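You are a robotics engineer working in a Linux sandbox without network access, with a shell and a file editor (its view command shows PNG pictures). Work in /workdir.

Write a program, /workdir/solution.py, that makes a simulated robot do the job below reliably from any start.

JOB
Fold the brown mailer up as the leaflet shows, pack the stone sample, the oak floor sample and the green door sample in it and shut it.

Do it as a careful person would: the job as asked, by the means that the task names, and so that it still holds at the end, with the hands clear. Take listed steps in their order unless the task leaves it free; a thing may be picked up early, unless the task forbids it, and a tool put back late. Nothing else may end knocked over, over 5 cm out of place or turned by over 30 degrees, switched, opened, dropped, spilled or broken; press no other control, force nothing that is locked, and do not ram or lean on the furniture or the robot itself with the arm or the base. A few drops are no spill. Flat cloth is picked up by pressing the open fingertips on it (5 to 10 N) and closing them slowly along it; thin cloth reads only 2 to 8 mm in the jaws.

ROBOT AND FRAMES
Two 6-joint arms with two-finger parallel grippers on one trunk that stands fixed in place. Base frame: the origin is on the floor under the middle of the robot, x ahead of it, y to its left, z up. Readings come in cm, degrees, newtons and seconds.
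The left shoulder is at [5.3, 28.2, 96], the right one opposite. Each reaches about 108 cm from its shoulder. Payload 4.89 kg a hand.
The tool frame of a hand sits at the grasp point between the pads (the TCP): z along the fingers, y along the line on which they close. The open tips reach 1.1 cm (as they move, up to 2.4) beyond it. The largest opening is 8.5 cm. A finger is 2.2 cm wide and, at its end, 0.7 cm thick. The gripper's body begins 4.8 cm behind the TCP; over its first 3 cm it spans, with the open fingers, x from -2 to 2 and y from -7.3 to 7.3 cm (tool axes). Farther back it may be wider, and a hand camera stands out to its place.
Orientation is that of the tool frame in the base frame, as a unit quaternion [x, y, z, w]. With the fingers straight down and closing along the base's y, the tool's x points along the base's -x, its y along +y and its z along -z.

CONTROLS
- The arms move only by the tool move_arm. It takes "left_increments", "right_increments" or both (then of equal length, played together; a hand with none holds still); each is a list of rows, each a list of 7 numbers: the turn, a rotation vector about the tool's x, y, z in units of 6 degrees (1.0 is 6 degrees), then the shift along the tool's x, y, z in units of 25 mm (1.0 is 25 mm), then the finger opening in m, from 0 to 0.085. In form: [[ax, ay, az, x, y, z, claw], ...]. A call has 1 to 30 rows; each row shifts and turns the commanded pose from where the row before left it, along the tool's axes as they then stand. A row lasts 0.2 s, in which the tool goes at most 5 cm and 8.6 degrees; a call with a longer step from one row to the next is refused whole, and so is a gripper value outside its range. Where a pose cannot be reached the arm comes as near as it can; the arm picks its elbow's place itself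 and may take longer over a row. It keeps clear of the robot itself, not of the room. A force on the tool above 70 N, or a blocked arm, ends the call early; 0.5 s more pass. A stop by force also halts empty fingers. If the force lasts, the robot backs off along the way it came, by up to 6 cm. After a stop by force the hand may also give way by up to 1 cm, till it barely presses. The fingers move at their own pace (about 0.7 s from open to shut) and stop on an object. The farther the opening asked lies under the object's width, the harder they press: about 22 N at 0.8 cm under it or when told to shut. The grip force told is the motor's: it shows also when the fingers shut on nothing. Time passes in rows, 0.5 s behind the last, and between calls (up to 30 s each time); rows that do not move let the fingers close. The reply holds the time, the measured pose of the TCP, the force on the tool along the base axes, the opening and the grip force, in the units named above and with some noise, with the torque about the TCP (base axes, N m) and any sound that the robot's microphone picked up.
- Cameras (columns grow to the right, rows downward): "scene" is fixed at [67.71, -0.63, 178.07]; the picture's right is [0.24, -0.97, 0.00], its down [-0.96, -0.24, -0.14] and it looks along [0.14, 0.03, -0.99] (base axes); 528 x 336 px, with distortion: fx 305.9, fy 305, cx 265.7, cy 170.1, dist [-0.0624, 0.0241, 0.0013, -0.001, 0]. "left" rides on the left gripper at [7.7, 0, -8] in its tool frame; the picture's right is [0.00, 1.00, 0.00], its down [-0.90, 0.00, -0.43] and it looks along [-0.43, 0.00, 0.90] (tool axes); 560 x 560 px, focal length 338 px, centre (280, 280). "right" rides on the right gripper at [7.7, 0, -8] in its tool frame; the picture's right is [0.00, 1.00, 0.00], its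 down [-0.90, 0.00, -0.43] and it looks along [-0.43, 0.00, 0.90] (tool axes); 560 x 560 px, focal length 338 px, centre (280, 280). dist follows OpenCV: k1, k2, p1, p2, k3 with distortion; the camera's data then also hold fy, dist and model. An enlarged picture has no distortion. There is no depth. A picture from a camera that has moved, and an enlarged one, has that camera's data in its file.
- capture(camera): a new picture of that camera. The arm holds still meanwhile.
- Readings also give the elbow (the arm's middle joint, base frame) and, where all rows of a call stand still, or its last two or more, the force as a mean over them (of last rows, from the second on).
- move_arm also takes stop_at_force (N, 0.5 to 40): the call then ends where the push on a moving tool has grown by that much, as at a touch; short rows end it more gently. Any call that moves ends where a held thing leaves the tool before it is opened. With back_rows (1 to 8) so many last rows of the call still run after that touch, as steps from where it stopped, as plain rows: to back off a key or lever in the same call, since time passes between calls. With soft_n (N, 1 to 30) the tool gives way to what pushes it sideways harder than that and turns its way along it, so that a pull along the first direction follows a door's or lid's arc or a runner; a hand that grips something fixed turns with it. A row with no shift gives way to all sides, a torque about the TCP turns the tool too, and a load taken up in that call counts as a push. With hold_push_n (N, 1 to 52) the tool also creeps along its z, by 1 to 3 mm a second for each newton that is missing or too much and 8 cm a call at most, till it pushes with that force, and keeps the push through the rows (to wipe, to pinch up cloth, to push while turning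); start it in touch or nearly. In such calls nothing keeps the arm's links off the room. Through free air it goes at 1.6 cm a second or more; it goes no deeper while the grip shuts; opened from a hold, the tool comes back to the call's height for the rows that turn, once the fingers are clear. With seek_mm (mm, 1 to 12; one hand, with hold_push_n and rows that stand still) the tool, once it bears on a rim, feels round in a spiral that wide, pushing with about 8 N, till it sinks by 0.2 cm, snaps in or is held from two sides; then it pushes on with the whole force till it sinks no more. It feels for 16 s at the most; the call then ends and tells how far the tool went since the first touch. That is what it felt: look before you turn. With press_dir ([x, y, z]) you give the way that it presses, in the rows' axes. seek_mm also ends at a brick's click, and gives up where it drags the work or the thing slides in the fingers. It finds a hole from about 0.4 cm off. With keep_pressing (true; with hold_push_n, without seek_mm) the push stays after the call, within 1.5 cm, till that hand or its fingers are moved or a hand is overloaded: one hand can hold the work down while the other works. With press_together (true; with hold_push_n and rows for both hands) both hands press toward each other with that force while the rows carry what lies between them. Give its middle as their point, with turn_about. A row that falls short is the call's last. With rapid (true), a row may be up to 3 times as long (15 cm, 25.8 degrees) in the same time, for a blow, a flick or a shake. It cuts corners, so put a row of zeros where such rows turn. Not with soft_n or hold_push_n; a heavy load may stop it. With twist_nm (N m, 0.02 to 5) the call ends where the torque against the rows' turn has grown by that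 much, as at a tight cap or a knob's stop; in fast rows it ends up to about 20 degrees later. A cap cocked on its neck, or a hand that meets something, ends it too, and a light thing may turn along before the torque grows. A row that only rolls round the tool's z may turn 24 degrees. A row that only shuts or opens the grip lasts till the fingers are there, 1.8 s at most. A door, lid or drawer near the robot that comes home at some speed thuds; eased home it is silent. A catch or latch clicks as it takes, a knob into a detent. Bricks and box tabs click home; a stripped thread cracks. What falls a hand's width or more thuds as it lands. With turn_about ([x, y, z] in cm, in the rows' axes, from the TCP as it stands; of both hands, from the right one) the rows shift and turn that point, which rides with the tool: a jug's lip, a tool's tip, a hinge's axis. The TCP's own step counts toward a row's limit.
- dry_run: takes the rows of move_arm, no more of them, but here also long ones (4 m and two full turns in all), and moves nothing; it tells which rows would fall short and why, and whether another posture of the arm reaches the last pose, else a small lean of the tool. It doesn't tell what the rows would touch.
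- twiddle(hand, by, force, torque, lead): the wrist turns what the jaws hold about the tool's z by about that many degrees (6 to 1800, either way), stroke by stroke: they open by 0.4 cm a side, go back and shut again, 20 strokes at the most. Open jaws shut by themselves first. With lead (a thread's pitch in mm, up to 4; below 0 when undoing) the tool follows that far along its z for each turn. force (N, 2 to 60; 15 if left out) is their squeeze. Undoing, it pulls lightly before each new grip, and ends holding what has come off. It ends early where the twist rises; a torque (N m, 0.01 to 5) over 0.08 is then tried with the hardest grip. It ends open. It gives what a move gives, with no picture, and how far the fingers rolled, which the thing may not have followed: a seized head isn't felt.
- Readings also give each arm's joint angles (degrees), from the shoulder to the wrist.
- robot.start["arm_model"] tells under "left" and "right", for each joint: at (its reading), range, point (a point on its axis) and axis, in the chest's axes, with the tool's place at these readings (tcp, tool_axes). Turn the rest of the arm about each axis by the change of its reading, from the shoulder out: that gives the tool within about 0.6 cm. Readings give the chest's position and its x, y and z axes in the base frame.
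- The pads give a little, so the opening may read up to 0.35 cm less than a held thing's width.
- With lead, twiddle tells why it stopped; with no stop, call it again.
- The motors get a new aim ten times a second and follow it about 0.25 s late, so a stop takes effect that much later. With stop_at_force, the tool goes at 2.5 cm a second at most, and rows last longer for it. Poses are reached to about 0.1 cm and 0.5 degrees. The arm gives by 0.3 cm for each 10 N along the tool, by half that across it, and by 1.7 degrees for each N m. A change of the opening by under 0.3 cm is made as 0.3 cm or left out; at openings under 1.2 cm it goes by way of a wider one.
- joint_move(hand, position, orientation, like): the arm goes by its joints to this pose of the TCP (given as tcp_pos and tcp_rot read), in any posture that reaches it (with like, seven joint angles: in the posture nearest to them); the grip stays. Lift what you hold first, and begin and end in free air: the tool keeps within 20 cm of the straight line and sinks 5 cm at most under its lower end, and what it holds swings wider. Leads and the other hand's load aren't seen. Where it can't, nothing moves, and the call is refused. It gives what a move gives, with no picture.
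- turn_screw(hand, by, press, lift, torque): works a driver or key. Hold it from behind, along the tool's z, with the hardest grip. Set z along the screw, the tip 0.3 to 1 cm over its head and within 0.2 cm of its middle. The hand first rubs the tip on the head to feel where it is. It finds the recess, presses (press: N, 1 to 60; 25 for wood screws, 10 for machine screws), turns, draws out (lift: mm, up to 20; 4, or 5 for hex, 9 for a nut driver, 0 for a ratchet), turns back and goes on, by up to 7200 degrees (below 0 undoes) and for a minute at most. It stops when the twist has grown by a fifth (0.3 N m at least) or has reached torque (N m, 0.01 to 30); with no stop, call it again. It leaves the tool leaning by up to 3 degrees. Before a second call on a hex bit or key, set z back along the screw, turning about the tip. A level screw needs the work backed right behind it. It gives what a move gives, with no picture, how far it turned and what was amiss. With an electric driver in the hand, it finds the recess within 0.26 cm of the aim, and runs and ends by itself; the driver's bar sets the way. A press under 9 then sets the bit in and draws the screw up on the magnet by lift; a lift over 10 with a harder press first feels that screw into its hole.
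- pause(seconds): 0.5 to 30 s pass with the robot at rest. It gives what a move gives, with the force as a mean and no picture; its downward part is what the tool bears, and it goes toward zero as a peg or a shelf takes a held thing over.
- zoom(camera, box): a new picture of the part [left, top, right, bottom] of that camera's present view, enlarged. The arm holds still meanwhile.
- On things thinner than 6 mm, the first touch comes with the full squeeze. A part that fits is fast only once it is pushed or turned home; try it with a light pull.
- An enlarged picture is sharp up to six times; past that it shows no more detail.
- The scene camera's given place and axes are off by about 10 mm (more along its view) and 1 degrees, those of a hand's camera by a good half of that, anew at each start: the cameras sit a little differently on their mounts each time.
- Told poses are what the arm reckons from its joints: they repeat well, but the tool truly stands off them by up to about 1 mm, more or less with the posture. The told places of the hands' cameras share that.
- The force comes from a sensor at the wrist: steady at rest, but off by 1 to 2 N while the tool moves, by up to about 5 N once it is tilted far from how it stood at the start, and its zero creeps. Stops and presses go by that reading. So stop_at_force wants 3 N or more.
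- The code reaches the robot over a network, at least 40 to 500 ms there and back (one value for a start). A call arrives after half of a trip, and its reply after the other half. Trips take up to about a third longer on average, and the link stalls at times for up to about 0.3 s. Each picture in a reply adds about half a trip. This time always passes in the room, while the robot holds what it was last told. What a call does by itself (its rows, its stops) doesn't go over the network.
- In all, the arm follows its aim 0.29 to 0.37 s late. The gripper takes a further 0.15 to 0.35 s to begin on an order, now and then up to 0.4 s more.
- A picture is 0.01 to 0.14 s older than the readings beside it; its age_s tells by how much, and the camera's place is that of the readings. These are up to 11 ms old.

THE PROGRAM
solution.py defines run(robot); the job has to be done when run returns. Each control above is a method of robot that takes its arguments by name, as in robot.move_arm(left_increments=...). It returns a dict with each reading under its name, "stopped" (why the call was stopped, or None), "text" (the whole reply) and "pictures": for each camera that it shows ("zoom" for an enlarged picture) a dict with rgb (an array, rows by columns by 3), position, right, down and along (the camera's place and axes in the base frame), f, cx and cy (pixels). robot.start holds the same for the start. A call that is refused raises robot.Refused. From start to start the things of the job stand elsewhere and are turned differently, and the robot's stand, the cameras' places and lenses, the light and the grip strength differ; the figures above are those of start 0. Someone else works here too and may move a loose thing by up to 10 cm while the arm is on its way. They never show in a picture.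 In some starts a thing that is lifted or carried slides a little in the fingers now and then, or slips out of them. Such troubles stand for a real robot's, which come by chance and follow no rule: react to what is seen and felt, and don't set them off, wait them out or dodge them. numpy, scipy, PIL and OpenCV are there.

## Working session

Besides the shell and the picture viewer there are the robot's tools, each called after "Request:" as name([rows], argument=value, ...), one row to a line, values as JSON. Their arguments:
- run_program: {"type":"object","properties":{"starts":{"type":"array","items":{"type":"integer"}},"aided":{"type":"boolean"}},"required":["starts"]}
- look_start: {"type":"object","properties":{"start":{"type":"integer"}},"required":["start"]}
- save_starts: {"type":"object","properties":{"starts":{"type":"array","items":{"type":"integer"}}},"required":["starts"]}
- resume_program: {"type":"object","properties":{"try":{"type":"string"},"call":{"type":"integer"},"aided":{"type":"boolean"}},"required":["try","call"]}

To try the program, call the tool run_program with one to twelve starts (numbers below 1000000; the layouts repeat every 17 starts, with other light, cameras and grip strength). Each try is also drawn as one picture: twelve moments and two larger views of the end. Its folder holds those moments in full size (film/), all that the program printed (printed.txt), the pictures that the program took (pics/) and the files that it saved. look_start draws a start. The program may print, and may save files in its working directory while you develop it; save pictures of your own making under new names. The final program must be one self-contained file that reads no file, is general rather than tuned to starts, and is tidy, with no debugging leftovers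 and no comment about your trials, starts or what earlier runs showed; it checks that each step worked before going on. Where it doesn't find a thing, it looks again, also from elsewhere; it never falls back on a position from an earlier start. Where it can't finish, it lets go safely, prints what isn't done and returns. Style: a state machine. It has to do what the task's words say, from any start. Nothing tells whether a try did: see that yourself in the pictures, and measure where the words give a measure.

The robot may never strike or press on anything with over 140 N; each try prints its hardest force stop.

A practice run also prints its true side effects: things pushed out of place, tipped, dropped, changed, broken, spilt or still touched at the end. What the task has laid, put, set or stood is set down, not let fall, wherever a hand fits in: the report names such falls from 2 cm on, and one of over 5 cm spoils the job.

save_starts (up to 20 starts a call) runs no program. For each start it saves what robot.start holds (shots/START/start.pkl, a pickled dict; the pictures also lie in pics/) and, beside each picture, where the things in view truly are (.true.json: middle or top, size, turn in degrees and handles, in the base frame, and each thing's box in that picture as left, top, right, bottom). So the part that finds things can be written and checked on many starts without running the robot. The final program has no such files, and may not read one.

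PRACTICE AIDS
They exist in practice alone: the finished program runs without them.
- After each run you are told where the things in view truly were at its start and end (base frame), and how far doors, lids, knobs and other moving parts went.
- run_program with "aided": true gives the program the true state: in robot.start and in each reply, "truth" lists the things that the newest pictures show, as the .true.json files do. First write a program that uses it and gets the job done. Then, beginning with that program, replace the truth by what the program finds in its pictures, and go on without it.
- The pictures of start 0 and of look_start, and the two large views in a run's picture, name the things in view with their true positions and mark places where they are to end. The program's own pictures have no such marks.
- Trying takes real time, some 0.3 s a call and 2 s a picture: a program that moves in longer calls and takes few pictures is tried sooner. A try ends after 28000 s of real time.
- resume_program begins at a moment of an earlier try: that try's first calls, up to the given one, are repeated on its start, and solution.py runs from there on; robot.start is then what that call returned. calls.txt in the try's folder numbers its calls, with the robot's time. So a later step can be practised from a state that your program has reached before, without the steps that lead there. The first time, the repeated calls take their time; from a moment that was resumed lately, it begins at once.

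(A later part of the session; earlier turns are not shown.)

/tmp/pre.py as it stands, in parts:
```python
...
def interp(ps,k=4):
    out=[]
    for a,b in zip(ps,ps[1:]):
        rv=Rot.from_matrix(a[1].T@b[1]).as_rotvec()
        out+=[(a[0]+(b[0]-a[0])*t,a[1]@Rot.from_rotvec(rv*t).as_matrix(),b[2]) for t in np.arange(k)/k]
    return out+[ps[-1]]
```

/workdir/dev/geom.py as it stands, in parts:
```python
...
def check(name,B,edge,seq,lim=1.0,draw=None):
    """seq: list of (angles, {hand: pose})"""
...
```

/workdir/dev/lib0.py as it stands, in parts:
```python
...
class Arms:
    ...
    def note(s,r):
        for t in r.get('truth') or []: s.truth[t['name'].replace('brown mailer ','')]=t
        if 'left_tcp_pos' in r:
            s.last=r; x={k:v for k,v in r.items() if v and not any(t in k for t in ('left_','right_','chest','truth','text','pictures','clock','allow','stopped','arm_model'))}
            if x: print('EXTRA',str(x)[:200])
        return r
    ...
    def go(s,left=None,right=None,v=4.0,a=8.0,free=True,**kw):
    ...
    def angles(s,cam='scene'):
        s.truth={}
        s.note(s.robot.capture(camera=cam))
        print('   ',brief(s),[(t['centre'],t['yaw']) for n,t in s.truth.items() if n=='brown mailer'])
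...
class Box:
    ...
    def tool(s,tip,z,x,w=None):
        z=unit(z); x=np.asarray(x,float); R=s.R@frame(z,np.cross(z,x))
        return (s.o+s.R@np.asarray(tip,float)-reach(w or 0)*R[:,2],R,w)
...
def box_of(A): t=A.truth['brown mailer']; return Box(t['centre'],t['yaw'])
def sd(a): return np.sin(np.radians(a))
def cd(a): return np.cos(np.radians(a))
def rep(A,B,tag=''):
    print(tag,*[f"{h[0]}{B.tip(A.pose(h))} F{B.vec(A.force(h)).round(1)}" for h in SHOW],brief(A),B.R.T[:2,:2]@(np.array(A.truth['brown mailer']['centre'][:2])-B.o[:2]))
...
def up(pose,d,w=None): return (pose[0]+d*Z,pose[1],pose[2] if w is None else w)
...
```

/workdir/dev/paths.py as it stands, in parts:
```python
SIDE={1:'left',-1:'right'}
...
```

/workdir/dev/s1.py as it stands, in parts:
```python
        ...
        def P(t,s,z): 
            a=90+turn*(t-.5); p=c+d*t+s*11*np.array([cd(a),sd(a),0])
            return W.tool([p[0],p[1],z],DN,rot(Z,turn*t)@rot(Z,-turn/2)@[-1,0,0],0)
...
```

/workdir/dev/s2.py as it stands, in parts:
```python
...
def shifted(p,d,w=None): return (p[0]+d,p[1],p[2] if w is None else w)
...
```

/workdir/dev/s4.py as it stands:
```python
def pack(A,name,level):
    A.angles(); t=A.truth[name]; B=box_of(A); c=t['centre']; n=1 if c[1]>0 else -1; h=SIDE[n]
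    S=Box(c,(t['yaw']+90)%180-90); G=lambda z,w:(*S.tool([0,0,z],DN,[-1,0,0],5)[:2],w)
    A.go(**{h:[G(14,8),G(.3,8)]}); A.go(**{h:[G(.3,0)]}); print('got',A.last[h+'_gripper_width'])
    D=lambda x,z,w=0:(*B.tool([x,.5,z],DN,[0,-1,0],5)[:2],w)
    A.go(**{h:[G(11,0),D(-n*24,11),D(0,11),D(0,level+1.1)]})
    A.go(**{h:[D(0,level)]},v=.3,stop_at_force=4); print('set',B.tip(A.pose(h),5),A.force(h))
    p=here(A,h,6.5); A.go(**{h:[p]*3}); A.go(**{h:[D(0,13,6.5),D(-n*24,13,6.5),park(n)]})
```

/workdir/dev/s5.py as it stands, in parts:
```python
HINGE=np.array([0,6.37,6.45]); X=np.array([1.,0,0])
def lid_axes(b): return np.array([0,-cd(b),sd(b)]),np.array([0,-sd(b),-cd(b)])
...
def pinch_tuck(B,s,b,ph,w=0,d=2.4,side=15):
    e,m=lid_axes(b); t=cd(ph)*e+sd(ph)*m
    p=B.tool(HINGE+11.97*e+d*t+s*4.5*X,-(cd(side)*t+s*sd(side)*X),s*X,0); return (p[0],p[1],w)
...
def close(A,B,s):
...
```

```bash
cd /workdir; tail -12 solution.py; ls runs | tail -3
```

```text
    for b in (10,3,0,-2):
        r=A.go(**{o:[on_lid(B,-s,b,5,.5)],h:[on_lid(B,s,b,10.5,az=-10)]},v=.7); rep(A,B,b)
    A.go(**{o:[on_lid(B,-s,0,5,8)],h:[on_lid(B,s,0,10.5,8,az=-10)]}); rep(A,B,'up')
    A.go(left=[park(1)],right=[park(-1)])
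    for k in range(2): A.note(A.robot.pause(seconds=10)); A.angles()
def run(robot):
    global SHOW; SHOW=['right']
    A=Arms(robot); A.angles('scene'); B=box_of(A)
    take_front(A,B,-1,88); wing(A,B,-1); leave_front(A,B,-1); A.go(right=[slanted(B,[21,-6,18],20,-10)])
    take_front(A,B,1,88); wing(A,B,1); tuck(A,B,1); leave_front(A,B,1); A.go(left=[park(1)]); A.angles()
    close(A,B,1)
HIDE=('ear','outer','inner','top','front')
031_start14
032_start14
033_start14
```

Request:
resume_program(try="032_start14", call=129, aided=true)

```text
start 14: the program ran to its end; ended at 368 s after 50 calls; force stops 0; side effects: none; picture: runs/034_start14/film.png
truly, at the start (base frame, cm): brown mailer middle [88.9, 8.2, 74.1], turned 101.0 degrees; stone sample middle [67.0, 38.3, 74.9], turned 35.0 degrees; brown mailer inside top [88.5, 8.1, 74.3], turned 101.0 degrees; oak floor sample middle [72.9, -37.1, 74.8], turned 125.0 degrees; green door sample middle [77.8, 42.3, 74.8], turned 27.0 degrees; brown mailer left lid wing middle [72.9, -6.3, 74.1], turned to 0.0 degrees (shut 90.0, open 0.0); brown mailer tuck flap middle [62.2, 2.8, 74.1], turned to -0.0 degrees (shut 90.0, open 0.0); brown mailer lid middle [70.8, 4.5, 74.1], turned to -0.0 degrees (shut 90.0, open 0.0); brown mailer right lid wing middle [68.6, 15.3, 74.1], turned to 0.0 degrees (shut 90.0, open 0.0); brown mailer left back ear middle [82.3, -5.7, 74.1], turned to 0.0 degrees (shut 90.0, open 0.0); brown mailer right back ear middle [77.5, 18.3, 74.1], turned to 0.0 degrees (shut 90.0, open 0.0); brown mailer right inner wall middle [85.0, 27.7, 74.1], turned to 0.0 degrees (shut 90.0, open 0.0); brown mailer right wall top middle [85.7, 24.3, 74.1], turned to 0.0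 degrees (shut 90.0, open 0.0); brown mailer right outer wall middle [86.3, 20.9, 74.1], turned to 0.0 degrees (shut 90.0, open 0.0); brown mailer back wall middle [79.8, 6.3, 74.1], turned to -0.0 degrees (shut 90.0, open 0.0); brown mailer left inner wall middle [92.8, -11.4, 74.1], turned to 0.0 degrees (shut 90.0, open 0.0)
truly, at the end (base frame, cm): brown mailer middle [66.7, -4.0, 74.1], turned -104.0 degrees; stone sample middle [67.8, -3.4, 75.2], turned -12.0 degrees; brown mailer inside top [67.0, -4.1, 74.3], turned -104.0 degrees; oak floor sample middle [67.8, -3.7, 76.9], turned 167.0 degrees; green door sample middle [67.6, -3.5, 78.5], turned -13.0 degrees; brown mailer right lid wing middle [68.1, -14.3, 86.5], turned to 68.0 degrees (shut 90.0, open 0.0); brown mailer right wall top middle [64.3, -13.2, 80.4], turned to 93.3 degrees (shut 90.0, open 0.0); brown mailer tuck flap middle [70.2, -4.9, 93.9], turned to 57.2 degrees (shut 90.0, open 0.0); brown mailer right outer wall middle [64.2, -13.6, 77.3], turned to 89.6 degrees (shut 90.0, open 0.0); brown mailer right front ear middle [61.0, -12.4, 77.2], turned to 89.5 degrees (shut 90.0, open 0.0); brown mailer right inner wall middle [64.4, -12.9, 77.3], turned to 86.0 degrees (shut 90.0, open 0.0); brown mailer right back ear middle [67.6, -14.1, 77.2], turned to 89.5 degrees (shut 90.0, open 0.0); brown mailer lid middle [72.5, -5.5, 86.4], turned to 0.1 degrees (shut 90.0, open 0.0); brown mailer left lid wing middle [73.3, 4.7, 86.5], turned to 51.9 degrees (shut 90.0, open 0.0); brown mailer left wall top middle [69.0, 5.2, 80.4], turned to 92.9 degrees (shut 90.0, open 0.0); brown mailer left front ear middle [65.7, 6.0, 77.2], turned to 89.5 degrees (shut 90.0, open 0.0)
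truly, parts that move: brown mailer left lid wing turns from 90 (shut) to 0 (open) degrees: 0 at the start, 0 to 89.8 on the way, 51.9 at the end; brown mailer tuck flap turns from 90 (shut) to 0 (open) degrees: -0 at the start, -2.4 to 105.5 on the way, 57.2 at the end; brown mailer lid turns from 90 (shut) to 0 (open) degrees: -0 at the start, -39 to 22.8 on the way, 0.1 at the end; brown mailer right lid wing turns from 90 (shut) to 0 (open) degrees: 0 at the start, 0 to 94.9 on the way, 68 at the end; brown mailer left back ear turns from 90 (shut) to 0 (open) degrees: 0 at the start, -78.9 to 172 on the way, 89.5 at the end; brown mailer right back ear turns from 90 (shut) to 0 (open) degrees: 0 at the start, -78.9 to 171.5 on the way, 89.5 at the end; brown mailer right inner wall turns from 90 (shut) to 0 (open) degrees: 0 at the start, 0 to 109.3 on the way, 86 at the end; brown mailer right wall top turns from 90 (shut) to 0 (open) degrees: 0 at the start, 0 to 97.8 on the way, 93.3 at the end
    li=-18 [([67.0, 3.9, 74.1], -90.0)]
grip 0.29
70 r[ 5.97 -6.16  2.97] F[ 1.2 -1.3 -1.8] bawa=88 Lliwi=11 li=-18 [-0.1 -0.1]
EXTRA {'heard': 'click, click'}
172 r[ 6.59 -6.09  3.04] F[17.5 -0.6 -0.9] bawa=88 Lliwi=61 li=23 [3.7 2. ]
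off r[ 5.98 -6.14  3.09] F[ 0.9  0.9 -0.3] bawa=91 Lliwi=52 li=4 [ 0.1 -0. ]
grip 0.29
70 r[11.47  4.88 13.11] F[-1.   1.4  0.9] bawa=91 Lliwi=52 li=4 Rliwi=9 [ 0.1 -0. ]
172 r[ 5.1   8.18 12.73] F[10.  -0.1 10.4] bawa=91 Lliwi=51 li=20 Rliwi=95 [-3.3  1.9]
off r[15.94 -1.97 19.94] F[-1.7 -0.7  0.2] bawa=89 Lliwi=51 Rliwi=69 [-0.2  0. ]
0.29
tuck r[ 4.79 10.33 17.49] F[ 2.5 -3.5  6.7] bawa=86 Lliwi=51 li=-22 Rliwi=69 tufl=106 [-0.3  0.1]
off r[ 4.58  5.11 24.39] F[-1.  -1.8  1. ] bawa=89 Lliwi=51 li=-4 Rliwi=69 tufl=44 [-0.3  0. ]
    bawa=89 Lliwi=51 li=-3 Rliwi=69 tufl=45 [([67.1, 4.2, 74.1], -90.0)]
(112, 60) r[ 1.44  9.12 21.64] F[-1.8 -0.6  0.2] bawa=89 Lliwi=51 li=-3 Rliwi=69 tufl=46 [-0.3  0.1]
(104, 78) r[ 1.49  5.89 20.98] F[-2.  -0.6  0.3] bawa=89 Lliwi=51 Rliwi=69 tufl=47 [-0.3  0.1]
(90, 92) r[ 1.54  2.   19.02] F[-1.2 -0.7  2.8] bawa=91 Lliwi=51 li=13 Rliwi=69 tufl=71 [-0.3  0.1]
(72, 95) r[ 1.44 -1.54 16.94] F[-1.6  0.1  3.6] bawa=91 Lliwi=51 li=23 Rliwi=68 tufl=89 [-0.3  0.1]
(55, 97) r[ 1.48 -4.2  13.9 ] F[-2.  -0.7  1.1] bawa=91 Lliwi=50 Rliwi=68 tufl=58 [-0.3  0.1]
(42, 100) r[ 1.54 -5.41 11.24] F[-1.4 -0.9  0.9] bawa=91 Lliwi=50 Rliwi=68 tufl=58 [-0.3  0.1]
(36, 104) r[ 1.56 -5.8   9.9 ] F[-1.7 -1.   0.9] bawa=91 Lliwi=90 li=6 Rliwi=68 tufl=57 [ 7.8 -0.3]
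(30, 104) r[ 1.5  -5.98  9.04] F[-1.9 -0.9  1.3] bawa=91 Lliwi=90 li=5 Rliwi=68 tufl=57 [ 7.8 -0.4]
(24, 104) r[ 1.5  -6.26  8.32] F[-1.4 -0.5  0.9] bawa=91 Lliwi=82 Rliwi=68 tufl=57 [ 7.9 -0.4]
(18, 102) r[ 1.5  -6.29  7.88] F[-1.7 -0.6  1.1] bawa=91 Lliwi=76 Rliwi=68 tufl=57 [ 7.9 -0.4]
let r[ 1.54 -3.09 11.74] F[-2.  -1.2  0.9] bawa=90 Lliwi=72 Rliwi=68 tufl=57 [ 7.9 -0.4]
10 r[ 1.43 -3.74  9.17] F[-1.9 -0.5  0.8] bawa=90 Lliwi=66 Rliwi=68 tufl=57 [ 7.9 -0.3]
3 r[ 1.57 -4.09  7.77] F[-1.9 -0.7  0.8] bawa=90 Lliwi=66 Rliwi=68 tufl=57 [ 7.9 -0.3]
0 r[ 1.42 -4.02  7.3 ] F[-2.  -0.6  0.7] bawa=90 Lliwi=65 Rliwi=68 tufl=57 [ 7.9 -0.3]
-2 r[ 1.51 -4.22  6.84] F[-2.3 -0.4  0.9] bawa=90 Lliwi=65 Rliwi=68 tufl=57 [ 7.9 -0.3]
up r[ 1.55 -4.19 15.21] F[-2.2 -0.6  0.1] bawa=90 Lliwi=52 Rliwi=68 tufl=57 [ 7.9 -0.3]
    Lliwi=52 Rliwi=68 tufl=57 [([66.7, -4.0, 74.1], -104.0)]
    Lliwi=52 Rliwi=68 tufl=57 [([66.7, -4.0, 74.1], -104.0)]
```

```bash
cd /workdir; cat runs/034_start14/calls.txt | tail -60 | cut -c1-150; ls runs/034_start14/film
```

```text
120 237.6 s move_arm
121 241.9 s move_arm
122 241.9 s capture
123 244.9 s move_arm
124 246.3 s move_arm
125 250.2 s move_arm
126 251.8 s move_arm
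127 253.7 s move_arm
128 257.1 s move_arm
129 257.2 s capture
130 257.4 s capture
131 261.9 s move_arm
132 263.4 s move_arm
133 264.2 s move_arm
134 268.3 s move_arm
135 270.6 s move_arm
136 272.9 s move_arm
137 275.0 s pause
138 278.1 s move_arm
139 280.1 s move_arm
140 281.9 s move_arm
141 284.0 s move_arm
142 285.4 s move_arm
143 286.3 s move_arm
144 288.6 s move_arm
145 290.8 s move_arm
146 293.1 s move_arm
147 295.2 s pause
148 298.3 s move_arm
149 300.6 s move_arm
150 302.1 s move_arm
151 305.1 s move_arm
152 307.2 s pause
153 310.9 s move_arm
154 313.0 s move_arm
155 316.1 s move_arm
156 316.2 s capture
157 318.3 s move_arm
158 319.6 s move_arm
159 321.0 s move_arm
160 322.4 s move_arm
161 323.7 s move_arm
162 324.9 s move_arm
163 326.0 s move_arm
164 331.1 s move_arm
165 333.0 s move_arm
166 333.9 s move_arm
167 334.8 s move_arm
168 335.6 s move_arm
169 337.3 s move_arm
170 338.8 s move_arm
171 339.9 s move_arm
172 340.7 s move_arm
173 341.6 s move_arm
174 342.9 s move_arm
175 346.6 s move_arm
176 357.2 s pause
177 357.2 s capture
178 367.9 s pause
179 368.0 s capture
00_0s.png
01_28s.png
02_51s.png
03_72s.png
04_97s.png
05_125s.png
06_159s.png
07_200s.png
08_250s.png
09_273s.png
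10_333s.png
11_368s.png
```

View /workdir/runs/034_start14/film.png

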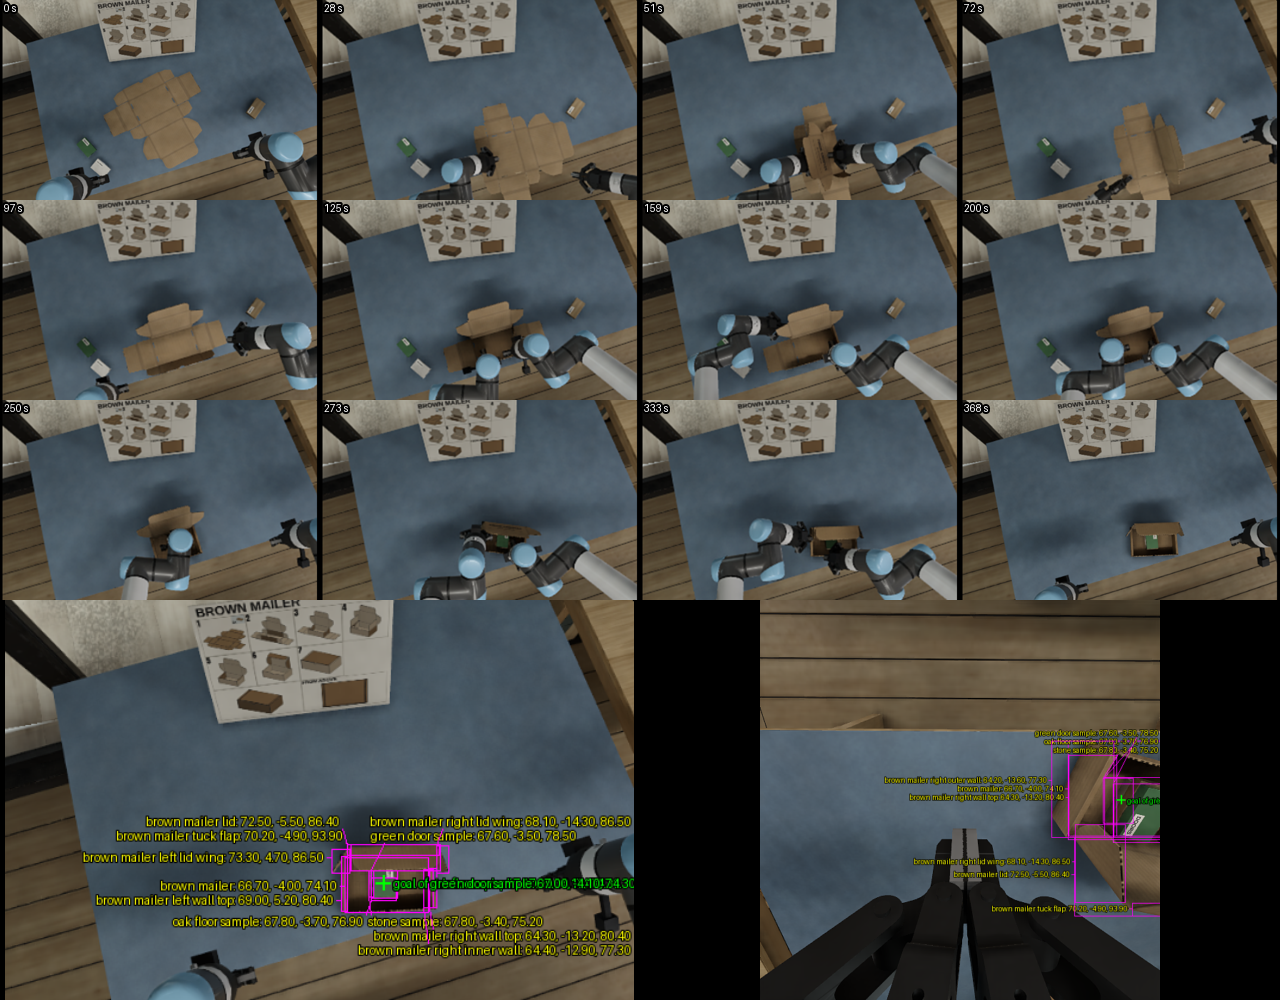

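```bash
cd /workdir; sed -n 1,103p dev/geom.py; cat /tmp/pre.py; cat /tmp/c2.py | head -30
```

```text
import cv2,pickle
def _mir(p): return [(-x,y) for x,y in p]
PAN={}
def _add(n,parent,pt,ax,poly): PAN[n]=(parent,np.array([*pt,.15]),np.array([*ax,0.]),np.array(poly,float))
_add('base',None,(0,0),(1,0),[(-9.8,-6.15),(9.8,-6.15),(9.8,6.15),(-9.8,6.15)])
_add('front','base',(0,-6.15),(-1,0),[(-9.5,-6.15),(9.5,-6.15),(9.5,-12.4),(-9.5,-12.4)])
_add('back','base',(0,6.15),(1,0),[(-9.5,6.15),(9.5,6.15),(9.5,12.46),(-9.5,12.46)])
_add('lid','back',(0,12.46),(1,0),[(-8.72,12.46),(8.72,12.46),(8.72,24.43),(-8.72,24.43)])
_add('tuck','lid',(0,24.43),(1,0),[(-8.2,24.43),(8.2,24.43),(8.2,28.3),(7.6,29.6),(6.4,30.1),(-6.4,30.1),(-7.6,29.6),(-8.2,28.3)])
for s in (1,-1):
    m=(lambda p:p) if s>0 else _mir
    ear=[(9.5,6.35),(14.7,6.35),(15.1,6.75),(15.1,10.6),(13.1,11.9),(9.5,12.2)]
    _add(f'bear{s}','back',(9.5*s,0),(0,-s),m(ear))
    _add(f'fear{s}','front',(9.5*s,0),(0,-s),m([(x,-y) for x,y in ear]))
    _add(f'outer{s}','base',(9.82*s,0),(0,-s),m([(9.82,-6.2),(16.13,-6.2),(16.13,6.2),(9.82,6.2)]))
    _add(f'top{s}',f'outer{s}',(16.13*s,0),(0,-s),m([(16.13,-6.2),(16.8,-6.2),(16.8,6.2),(16.13,6.2)]))
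    _add(f'inner{s}',f'top{s}',(16.8*s,0),(0,-s),m([(16.8,-5.85),(22.8,-5.55),(22.8,5.55),(16.8,5.85)]))
    _add(f'wing{s}','lid',(8.72*s,0),(0,-s),m([(8.72,12.7),(10,12.95),(11.3,13.85),(12.7,15.45),(13.97,17.95),(13.97,21.75),(8.72,23.55)]))
def panel_frames(ang):
    T={}
    for n,(par,pt,ax,poly) in PAN.items():
        R,t=T[par] if par else (np.eye(3),np.zeros(3))
        Q=rodr(ax,np.radians(ang.get(n,0))); T[n]=(R@Q,R@(pt-Q@pt)+t)
    return T
def _box(x,y,z,d=.45):
    g=[np.linspace(a,b,max(2,int((b-a)/d)+2)) for a,b in (x,y,z)]
    P=np.stack(np.meshgrid(*g),-1).reshape(-1,3)
    return P[(np.isin(P[:,0],x))|(np.isin(P[:,1],y))|(np.isin(P[:,2],z))]
def _link(a,b,r,hx):
    a=np.array(a);b=np.array(b);n=int(np.linalg.norm(b-a)/.5)+2
    return np.array([[x,*(a+(b-a)*t+r*np.array([np.cos(u),np.sin(u)]))] for t in np.linspace(0,1,n) for u in np.arange(8)*np.pi/4 for x in (-hx,0,hx)])
def _cyl(a,b,r):
    a=np.array(a,float);b=np.array(b,float);z=unit(b-a);R=frame(z,[1,.3,.1] if abs(z[0])<.8 else [0,1,0])
    return np.array([a+(b-a)*t+R@[r*np.cos(u),r*np.sin(u),0] for t in np.linspace(0,1,int(np.linalg.norm(b-a)/1.2)+2) for u in np.arange(18)*np.pi/9])
_G={}
def gripper(w):
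    w=round(w*5)/5
    if w not in _G:
        y=w/2+.75; z=6.09+np.sqrt(5.75**2-(y-1.32)**2); q=np.arcsin((3.7)/5.75)-np.arcsin((y-1.32)/5.75)
        dr=(3.06+3.15*np.cos(q)+.41*np.sin(q),5.49+3.15*np.sin(q)-.41*np.cos(q))
        pad=_box((-1.1,1.1),(w/2,w/2+.75),(z+.7,z+4.45))
        lk=np.vstack([_link((y+.2,z+1.2),(y+1.8,z-.65),.55,1.35),_link((y+1.8,z-.65),dr,.55,1.35),_link(dr,(3.06,5.49),.55,1.35),_link((1.32,6.09),(y,z),.55,1.95)])
        body=np.vstack([_box((-2,2),(-3.7,3.7),(4.2,7.6),.8),_cyl([0,0,-14],[0,0,4.2],3.8),_box((-5.3,-3),(-1.5,1.5),(2.2,5.8),.8)])
        cam=np.vstack([_box((6.2,9.7),(-1.6,1.6),(2.6,5.9),.8),_cyl([3.7,0,2],[7,0,4],.5)])
        o=np.array([0,0,13.95]); f=np.array([1,-1,1])
        _G[w]={'pad':np.vstack([pad,pad*f])-o,'link':np.vstack([lk,lk*f])-o,'body':body-o,'cam':cam-o}
    return _G[w]
def arm_points(C,pose,q):
    p,R,w=pose; d={k:v@R.T+p for k,v in gripper(w).items()}
    _,_,P,Ax=C.fk(q); wc=p-24.2*R[:,2]; u=unit(P[4]-wc); v=unit(P[3]-P[4])
    d['wrist']=np.vstack([_cyl(wc-4.5*u,P[4]+5*u,4.3),_cyl(P[4],P[3]+5*v,4.5),_cyl(P[2],P[3],4.5)])
    return d
def poly_dist(P,poly):
    a=poly;b=np.roll(poly,-1,0);e=b-a
    t=np.clip(((P[:,None,:2]-a)*e).sum(-1)/(e*e).sum(-1),0,1)
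    d=np.linalg.norm(P[:,None,:2]-a-t[...,None]*e,axis=-1).min(1)
    cr=e[:,0]*(P[:,None,1]-a[:,1])-e[:,1]*(P[:,None,0]-a[:,0])
    d[(cr>=0).all(1)|(cr<=0).all(1)]=0
    return np.hypot(d,P[:,2]-.15)-.15
from scipy.spatial import cKDTree
_st=pickle.load(open('/workdir/shots/0/start.pkl','rb')); CH={h:Chain(_st,h) for h in H}
def best_q(C,p,R):
    out=[]
    for j6 in (-120,0,120):
        q=C.q0.copy(); q[5]=j6; q,e=C.ik(p,R,q,80); out.append((e>.05,abs(q[5]),e,q))
    o=min(out,key=lambda o:o[:3]); return o[3],o[2]
def check(name,B,edge,seq,lim=1.0,draw=None):
    """seq: list of (angles, {hand: pose})"""
    worst={};qs={};Q={h:[] for h in H};ims=[]
    def put(k,d,i):
        if d<lim and d<worst.get(k,(9,))[0]: worst[k]=(round(float(d),2),i)
    for i,(ang,poses) in enumerate(seq):
        T=panel_frames(ang);pts={}
        for h,pose in poses.items():
            qs[h],e=CH[h].ik(*pose[:2],qs[h],60) if h in qs else best_q(CH[h],*pose[:2])
            Q[h].append(qs[h])
            if e>.05: put(h+' UNREACH',-e,i)
            P=CH[h].fk(qs[h])[2]; put(h+' BODY',min(max(P[4][0]-27,84-P[4][2]),155-qs[h][2]),i)
            pts[h]={k:(v-B.o)@B.R for k,v in arm_points(CH[h],pose,qs[h]).items()}
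            for k,P in pts[h].items():
                Wd=P@B.R.T+B.o; dt=np.hypot(np.maximum(edge-Wd[:,0],0),np.maximum(np.maximum(P[:,2],-4-P[:,2]),0))+np.where(Wd[:,0]>edge,np.minimum(P[:,2],0),0)
                if k!='pad': put(f'{h[0]}.{k}-table',dt.min(),i)
                for n,(R,t) in T.items():
                    L=(P-t)@R; m=np.abs(L[:,2])<lim+.4
                    if m.any(): put(f'{h[0]}.{k}-{n}',poly_dist(L[m],PAN[n][3]).min(),i)
        if len(pts)==2:
            for k,P in pts['left'].items():
                tr=cKDTree(P)
                for k2,P2 in pts['right'].items(): put(f'L.{k}-R.{k2}',tr.query(P2)[0].min()-1,i)
        if draw and i in draw:
            row=[]
            for u,v in (([1,0,0],[0,1,0]),([1,0,0],[0,0,1]),([0,1,0],[0,0,1])):
                im=np.full((300,420,3),255,np.uint8); f=lambda P:np.c_[210+8*P@u,(170 if v[1] else 260)-8*P@v].astype(int)
                for h in pts:
                    for P in pts[h].values():
                        a=f(P);a=a[(a>=0).all(1)&(a<[420,300]).all(1)];im[a[:,1],a[:,0]]=(200,0,0) if h=='left' else (0,140,0)
                for n,(R,t) in T.items(): cv2.polylines(im,[f(np.c_[PAN[n][3],np.full(len(PAN[n][3]),.15)]@R.T+t)],True,(0,0,200))
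                row.append(im)
            ims.append(np.hstack(row))
    print(name,worst)
    for h in H:
        if Q[h]: a=np.array(Q[h]); print('    ',h,'elbow>=%.0f J4 %.0f..%.0f J5 %.0f..%.0f J6 %.0f..%.0f'%(a[:,2].min(),a[:,3].min(),a[:,3].max(),a[:,4].min(),a[:,4].max(),a[:,5].min(),a[:,5].max()))
    if ims: cv2.imwrite('/tmp/a.png',np.vstack(ims))
import os; os.chdir('/workdir/dev')
for f in ('lib0.py','paths.py','geom.py','s1.py','s2.py'): exec(open(f).read())
def interp(ps,k=4):
    out=[]
    for a,b in zip(ps,ps[1:]):
        rv=Rot.from_matrix(a[1].T@b[1]).as_rotvec()
        out+=[(a[0]+(b[0]-a[0])*t,a[1]@Rot.from_rotvec(rv*t).as_matrix(),b[2]) for t in np.arange(k)/k]
    return out+[ps[-1]]
exec(open('/tmp/pre.py').read()); exec(open('s3.py').read());exec(open('s5.py').read())
a={'back':88,'front':90}
for s in (1,-1): a.update({f'{k}{s}':90 for k in ('fear','bear','outer','top','inner')})
for c,e in (([67,4],57),([73.5,0],67)):
  B=Box(c,-90); hold=pinch_front(B,-HX,90)
  check('wing',B,e,[({**a,'lid':92-b,'wing1':p},{'right':on_lidwing(B,1,b,p),'left':hold}) for b,p in WING],lim=1.5)
  a2={**a,'wing1':95,'wing-1':95}
  check('pre',B,e,[({**a2,'lid':92-b,'tuck':p*(p>25)},{'right':pinch_tuck(B,1,b,p,w,d),'left':hold}) for b,p,w,d in ((108,25,8,10),(108,25,8,2.4),(110,45,0,2.4),(114,70,0,2.4),(122,110,0,2.4),(112,62,4,9))],lim=2.5)
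  check('tuck',B,e,[({**a2,'lid':92-b,'tuck':p},{'right':on_tuck(B,1,b,p,d)}) for b,p,d in TUCK],lim=1.5)
```

```bash
cd /workdir; python -c "
from PIL import Image
a=Image.open('runs/034_start14/film/09_273s.png'); print(a.size)
w,h=a.size
b=Image.open('runs/034_start14/film/10_333s.png')
o=Image.new('RGB',(1200,480))
for i,x in enumerate((a,b)): o.paste(x.crop((int(w*.3),int(h*.45),int(w*.75),int(h*1.0))).resize((600,480),Image.LANCZOS),(600*i,0))
o.save('/tmp/a.png')"
```

```text
(640, 400)
```

View /tmp/a.png

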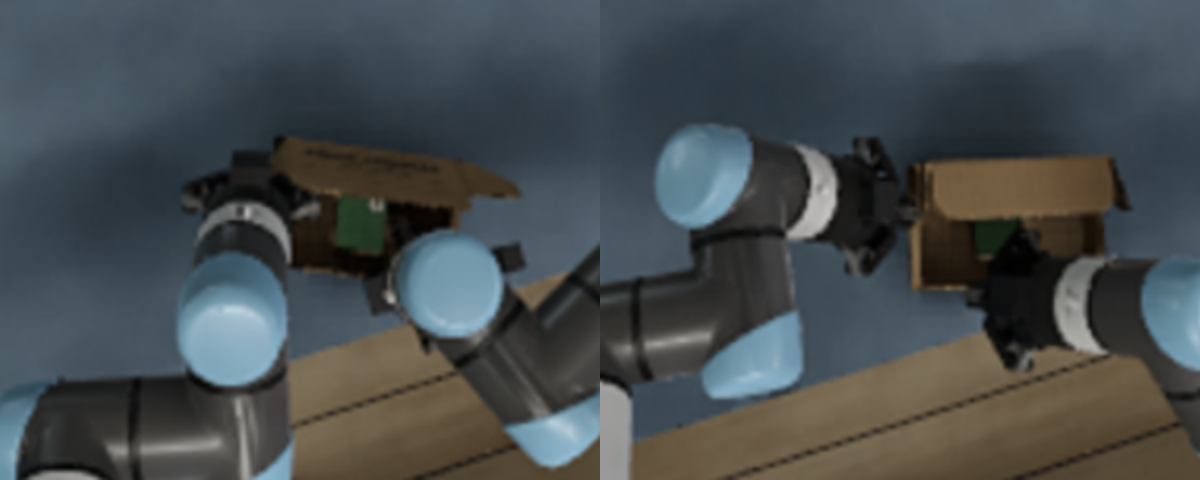

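```bash
cd /workdir/dev; cat > s6.py <<'EOF'
LB=108; SG=20
def pinch_wing(B,s,ph,w=0,d=2.2,b=LB):
    e,m=lid_axes(b); u=cd(ph)*s*X+sd(ph)*m
    p=B.tool(HINGE+6.8*e+s*8.72*X+2.2*u+(d-2.2)*(cd(SG)*u+sd(SG)*e),-(cd(SG)*u+sd(SG)*e),e,0); return (p[0],p[1],w)
def fork(B,s,x,w,back,b=LB):
    """jaws across the lid's side edge: tips x outside the crease, rear pad `back` behind the lid"""
    e,m=lid_axes(b)
    return B.tool(HINGE+6.8*e+s*(8.72+x)*X+(w/2-back-.15)*m,-(cd(SG)*s*X+sd(SG)*e),e,w)
FORK=[(0,4.1,.6),(-2,4.1,.5),(-2.6,3,.3),(-3,1.6,.1)]
def flatten(A,B,s):
    h=SIDE[-s]; P=lambda *t,**k:pinch_wing(B,s,*t,**k)
    A.go(**{h:[P(p) for p in range(20,121,20)]},a=7); A.note(A.robot.pause(seconds=1)); rep(A,B,'bent')
    A.go(**{h:[P(100),P(80),P(62)]+[P(62,4)]*3+[P(62,4,8.5),P(30,4.1,10),fork(B,s,5.5,4.1,.6)]}); rep(A,B,'off')
    A.go(**{h:[fork(B,s,*FORK[0])]},v=1.5); rep(A,B,'90')
    A.go(**{h:[fork(B,s,*t) for t in FORK[1:]]},v=.7); rep(A,B,'in')
    p=fork(B,s,-3,.6,0); A.go(**{h:[(p[0],p[1],0)]}); A.note(A.robot.pause(seconds=1.5)); rep(A,B,'pinch'); print(A.last[h+'_gripper_width'])
def unfork(A,B,s):
    h=SIDE[-s]
    A.go(**{h:[fork(B,s,-3,1.6,.1),fork(B,s,-2.6,3,.3),fork(B,s,-2,4.1,.5),fork(B,s,4,4.1,.6)]},v=1.5); rep(A,B,'free')
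def wings(A,B):
    A.go(**{SIDE[-s]:[up(pinch_wing(B,s,0,8.5,11),4),pinch_wing(B,s,0,8.5,9),pinch_wing(B,s,0,8.5)] for s in (1,-1)})
    A.go(**{SIDE[-s]:[pinch_wing(B,s,0)] for s in (1,-1)}); rep(A,B,'both'); print([A.last[h+'_gripper_width'] for h in H])
    flatten(A,B,-1); flatten(A,B,1); unfork(A,B,1)
def tuck(A,B,s):
    h=SIDE[-s]; P=lambda *t,**k:pinch_tuck(B,s,LB,*t,**k)
    A.go(**{h:[shifted(fork(B,s,4,8,4),B.R@[s*3,-4,9]),shifted(P(25,8,10),B.R@[s*8,-4,0]),P(25,8,10),P(25,8)]})
    A.go(**{h:[P(25)]}); print(A.last[h+'_gripper_width'])
    A.go(**{h:[P(p) for p in (45,70,90,110)]},a=7); A.note(A.robot.pause(seconds=1.5)); rep(A,B,'tuck')
    A.go(**{h:[P(85),P(58)]+[P(58,4)]*4+[P(58,4,9)]}); rep(A,B,'off')
EOF
cat > e4.py <<'EOF'
def run(robot):
    global SHOW; SHOW=['right']
    A=Arms(robot); A.angles('scene'); B=box_of(A)
    wings(A,B); tuck(A,B,1); unfork(A,B,-1); A.go(left=[up(fork(B,-1,10,4.1,.6),8)]); A.angles(); B=box_of(A)
    close(A,B,1)
HIDE=('ear','outer','inner','top','front')
EOF
cat > /tmp/c3.py <<'EOF'
exec(open('/tmp/pre.py').read()); exec(open('s3.py').read());exec(open('s5.py').read());exec(open('s6.py').read())
a={'back':88,'front':90,'lid':92-LB}
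for s in (1,-1): a.update({f'{k}{s}':90 for k in ('fear','bear','outer','top','inner')})
for c,e in (([67,4],57),([73.5,0],67)):
  B=Box(c,-90)
  check('wingL',B,e,[({**a,'wing-1':p},{'left':pinch_wing(B,-1,p),'right':pinch_wing(B,1,0)}) for p in range(0,121,20)],lim=1.5)
  hold=fork(B,-1,-3,.6,0); a2={**a,'wing-1':175}
  check('wingR',B,e,[({**a2,'wing1':p},{'left':hold,'right':pinch_wing(B,1,p)}) for p in range(0,121,20)],lim=1.5)
  check('offR',B,e,[({**a2,'wing1':62},{'left':hold,'right':p}) for p in interp([pinch_wing(B,1,62,4),pinch_wing(B,1,62,4,8.5),pinch_wing(B,1,30,4.1,10),fork(B,1,5.5,4.1,.6)])],lim=1.5)
  check('forkR',B,e,[({**a2,'wing1':p},{'left':hold,'right':fork(B,1,*t)}) for p,t in zip((98,128,142,165),FORK)],lim=1.5)
  a3={**a2,'wing1':95}
  check('tuck',B,e,[({**a3,'tuck':p*(p>25)},{'right':pinch_tuck(B,1,LB,p,w,d),'left':hold}) for p,w,d in ((25,8,10),(25,8,2.4),(45,0,2.4),(70,0,2.4),(110,0,2.4),(58,4,9))],lim=1.5)
EOF
python /tmp/c3.py; cat mk.sh; ./mk.sh lib0.py paths.py s1.py s2.py s3.py s4.py s5.py s6.py e4.py
```

```text
wingL {'l.pad-wing-1': (-0.15, 0), 'l.link-wing-1': (0.25, 6), 'r.pad-wing1': (-0.15, 0), 'r.link-wing1': (0.25, 6), 'left UNREACH': (-10.22, 6), 'l.pad-lid': (1.05, 6)}
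     left elbow>=78 J4 88..203 J5 24..137 J6 69..175
     right elbow>=80 J4 104..104 J5 21..21 J6 83..83
wingR {'l.pad-lid': (0.0, 0), 'l.pad-wing-1': (0.0, 0), 'l.link-lid': (0.38, 0), 'l.link-wing-1': (0.38, 0), 'r.pad-wing1': (-0.15, 0), 'r.link-wing1': (0.25, 6), 'right UNREACH': (-12.01, 6), 'r.pad-lid': (1.05, 6)}
     left elbow>=80 J4 98..98 J5 22..22 J6 78..78
     right elbow>=80 J4 104..201 J5 21..140 J6 83..175
offR {'l.pad-lid': (0.0, 0), 'l.pad-wing-1': (0.0, 0), 'l.link-lid': (0.38, 0), 'l.link-wing-1': (0.38, 0), 'right UNREACH': (-0.72, 0)}
     left elbow>=80 J4 98..98 J5 22..22 J6 78..78
     right elbow>=82 J4 98..202 J5 22..73 J6 77..175
forkR {'l.pad-lid': (0.0, 0), 'l.pad-wing-1': (0.0, 0), 'l.link-lid': (0.38, 0), 'l.link-wing-1': (0.38, 0), 'r.pad-lid': (0.1, 3), 'r.pad-wing1': (-0.08, 0), 'r.link-lid': (0.48, 3), 'r.link-wing1': (0.48, 3)}
     left elbow>=80 J4 98..98 J5 22..22 J6 78..78
     right elbow>=80 J4 110..116 J5 20..20 J6 88..94
tuck {'l.pad-lid': (0.0, 0), 'l.pad-wing-1': (0.0, 0), 'l.link-lid': (0.38, 0), 'l.link-wing-1': (0.38, 0), 'r.pad-tuck': (-0.15, 2), 'r.link-tuck': (0.24, 4), 'r.link-wing1': (0.59, 4), 'l.link-tuck': (1.31, 4)}
     left elbow>=80 J4 98..98 J5 22..22 J6 78..78
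     right elbow>=61 J4 108..247 J5 78..100 J6 -91..-73
wingL {'l.pad-wing-1': (-0.15, 0), 'l.link-wing-1': (0.25, 6), 'r.pad-wing1': (-0.15, 0), 'r.link-wing1': (0.25, 6), 'left UNREACH': (-10.31, 6), 'l.pad-lid': (1.05, 6)}
     left elbow>=64 J4 89..196 J5 22..137 J6 77..175
     right elbow>=64 J4 89..89 J5 22..22 J6 77..77
wingR {'l.pad-lid': (0.0, 0), 'l.pad-wing-1': (0.0, 0), 'l.link-lid': (0.38, 0), 'l.link-wing-1': (0.38, 0), 'r.pad-wing1': (-0.15, 0), 'r.link-wing1': (0.25, 6), 'right UNREACH': (-10.31, 6), 'r.pad-lid': (1.05, 6)}
     left elbow>=65 J4 99..99 J5 21..21 J6 86..86
     right elbow>=64 J4 89..196 J5 22..137 J6 77..175
offR {'l.pad-lid': (0.0, 0), 'l.pad-wing-1': (0.0, 0), 'l.link-lid': (0.38, 0), 'l.link-wing-1': (0.38, 0)}
     left elbow>=65 J4 99..99 J5 21..21 J6 86..86
     right elbow>=66 J4 84..196 J5 23..69 J6 71..175
forkR {'l.pad-lid': (0.0, 0), 'l.pad-wing-1': (0.0, 0), 'l.link-lid': (0.38, 0), 'l.link-wing-1': (0.38, 0), 'r.pad-lid': (0.1, 3), 'r.pad-wing1': (-0.08, 0), 'r.link-lid': (0.48, 3), 'r.link-wing1': (0.48, 3)}
     left elbow>=65 J4 99..99 J5 21..21 J6 86..86
     right elbow>=66 J4 95..100 J5 21..21 J6 81..86
tuck {'l.pad-lid': (0.0, 0), 'l.pad-wing-1': (0.0, 0), 'l.link-lid': (0.38, 0), 'l.link-wing-1': (0.38, 0), 'r.pad-tuck': (-0.15, 2), 'r.link-tuck': (0.24, 4), 'r.link-wing1': (0.59, 4), 'l.link-tuck': (1.31, 4)}
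     left elbow>=65 J4 99..99 J5 21..21 J6 86..86
     right elbow>=49 J4 102..243 J5 77..93 J6 -91..-77
#!/bin/bash
cd /workdir/dev; cat "$@" > ../solution.py; python3 -m py_compile ../solution.py
```

```bash
cd /workdir/dev; sed -i 's/-(cd(SG)\*u+sd(SG)\*e),e,0)/-(cd(SG)*u+sd(SG)*e),-e,0)/; s/-(cd(SG)\*s\*X+sd(SG)\*e),e,w)/-(cd(SG)*s*X+sd(SG)*e),-e,w)/; s/SG=20/SG=25/' s6.py; python /tmp/c3.py | cut -c1-260;  ./mk.sh lib0.py paths.py s1.py s2.py s3.py s4.py s5.py s6.py e4.py
```

```text
wingL {'l.pad-wing-1': (-0.15, 0), 'l.link-wing-1': (0.25, 6), 'r.pad-wing1': (-0.15, 0), 'r.link-wing1': (0.25, 6), 'l.pad-lid': (0.98, 6)}
     left elbow>=78 J4 92..194 J5 29..134 J6 -106..42
     right elbow>=78 J4 105..105 J5 26..26 J6 -94..-94
wingR {'l.pad-lid': (0.0, 0), 'l.pad-wing-1': (-0.01, 0), 'l.link-lid': (0.26, 6), 'l.link-wing-1': (0.26, 6), 'r.pad-wing1': (-0.15, 0), 'r.link-wing1': (0.25, 6), 'r.pad-lid': (0.98, 6)}
     left elbow>=79 J4 100..100 J5 27..27 J6 -99..-99
     right elbow>=78 J4 105..193 J5 26..136 J6 -94..49
offR {'l.pad-lid': (0.0, 0), 'l.pad-wing-1': (-0.01, 0), 'l.link-lid': (0.26, 12), 'l.link-wing-1': (0.26, 12)}
     left elbow>=79 J4 100..100 J5 27..27 J6 -99..-99
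     right elbow>=81 J4 100..193 J5 27..74 J6 -99..-3
forkR {'l.pad-lid': (0.0, 0), 'l.pad-wing-1': (-0.01, 0), 'l.link-lid': (0.26, 3), 'l.link-wing-1': (0.26, 3), 'r.pad-lid': (0.1, 3), 'r.pad-wing1': (-0.14, 0), 'r.link-lid': (0.35, 3), 'r.link-wing1': (0.35, 3)}
     left elbow>=79 J4 100..100 J5 27..27 J6 -99..-99
     right elbow>=78 J4 110..114 J5 24..25 J6 -90..-85
tuck {'l.pad-lid': (0.0, 0), 'l.pad-wing-1': (-0.01, 0), 'l.link-lid': (0.26, 5), 'l.link-wing-1': (0.26, 5), 'r.pad-tuck': (-0.15, 2), 'r.link-tuck': (0.24, 4), 'r.link-wing1': (0.59, 4), 'l.link-tuck': (0.96, 4)}
     left elbow>=79 J4 100..100 J5 27..27 J6 -99..-99
     right elbow>=61 J4 108..247 J5 78..100 J6 -91..-73
wingL {'l.pad-wing-1': (-0.15, 0), 'l.link-wing-1': (0.25, 6), 'r.pad-wing1': (-0.15, 0), 'r.link-wing1': (0.25, 6), 'l.pad-lid': (0.98, 6)}
     left elbow>=62 J4 91..187 J5 27..134 J6 -100..42
     right elbow>=62 J4 91..91 J5 27..27 J6 -100..-100
wingR {'l.pad-lid': (0.0, 0), 'l.pad-wing-1': (-0.01, 0), 'l.link-lid': (0.26, 6), 'l.link-wing-1': (0.26, 6), 'r.pad-wing1': (-0.15, 0), 'r.link-wing1': (0.25, 6), 'r.pad-lid': (0.98, 6)}
     left elbow>=63 J4 99..99 J5 25..25 J6 -92..-92
     right elbow>=62 J4 91..187 J5 27..134 J6 -100..42
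offR {'l.pad-lid': (0.0, 0), 'l.pad-wing-1': (-0.01, 0), 'l.link-lid': (0.26, 12), 'l.link-wing-1': (0.26, 12)}
     left elbow>=63 J4 99..99 J5 25..25 J6 -92..-92
     right elbow>=65 J4 87..187 J5 27..70 J6 -104..-7
forkR {'l.pad-lid': (0.0, 0), 'l.pad-wing-1': (-0.01, 0), 'l.link-lid': (0.26, 3), 'l.link-wing-1': (0.26, 3), 'r.pad-lid': (0.1, 3), 'r.pad-wing1': (-0.14, 0), 'r.link-lid': (0.35, 3), 'r.link-wing1': (0.35, 3)}
     left elbow>=63 J4 99..99 J5 25..25 J6 -92..-92
     right elbow>=64 J4 96..99 J5 25..26 J6 -96..-92
tuck {'l.pad-lid': (0.0, 0), 'l.pad-wing-1': (-0.01, 0), 'l.link-lid': (0.26, 5), 'l.link-wing-1': (0.26, 5), 'r.pad-tuck': (-0.15, 2), 'r.link-tuck': (0.24, 4), 'r.link-wing1': (0.59, 4), 'l.link-tuck': (0.96, 4)}
     left elbow>=63 J4 99..99 J5 25..25 J6 -92..-92
     right elbow>=49 J4 102..243 J5 77..93 J6 -91..-77
```

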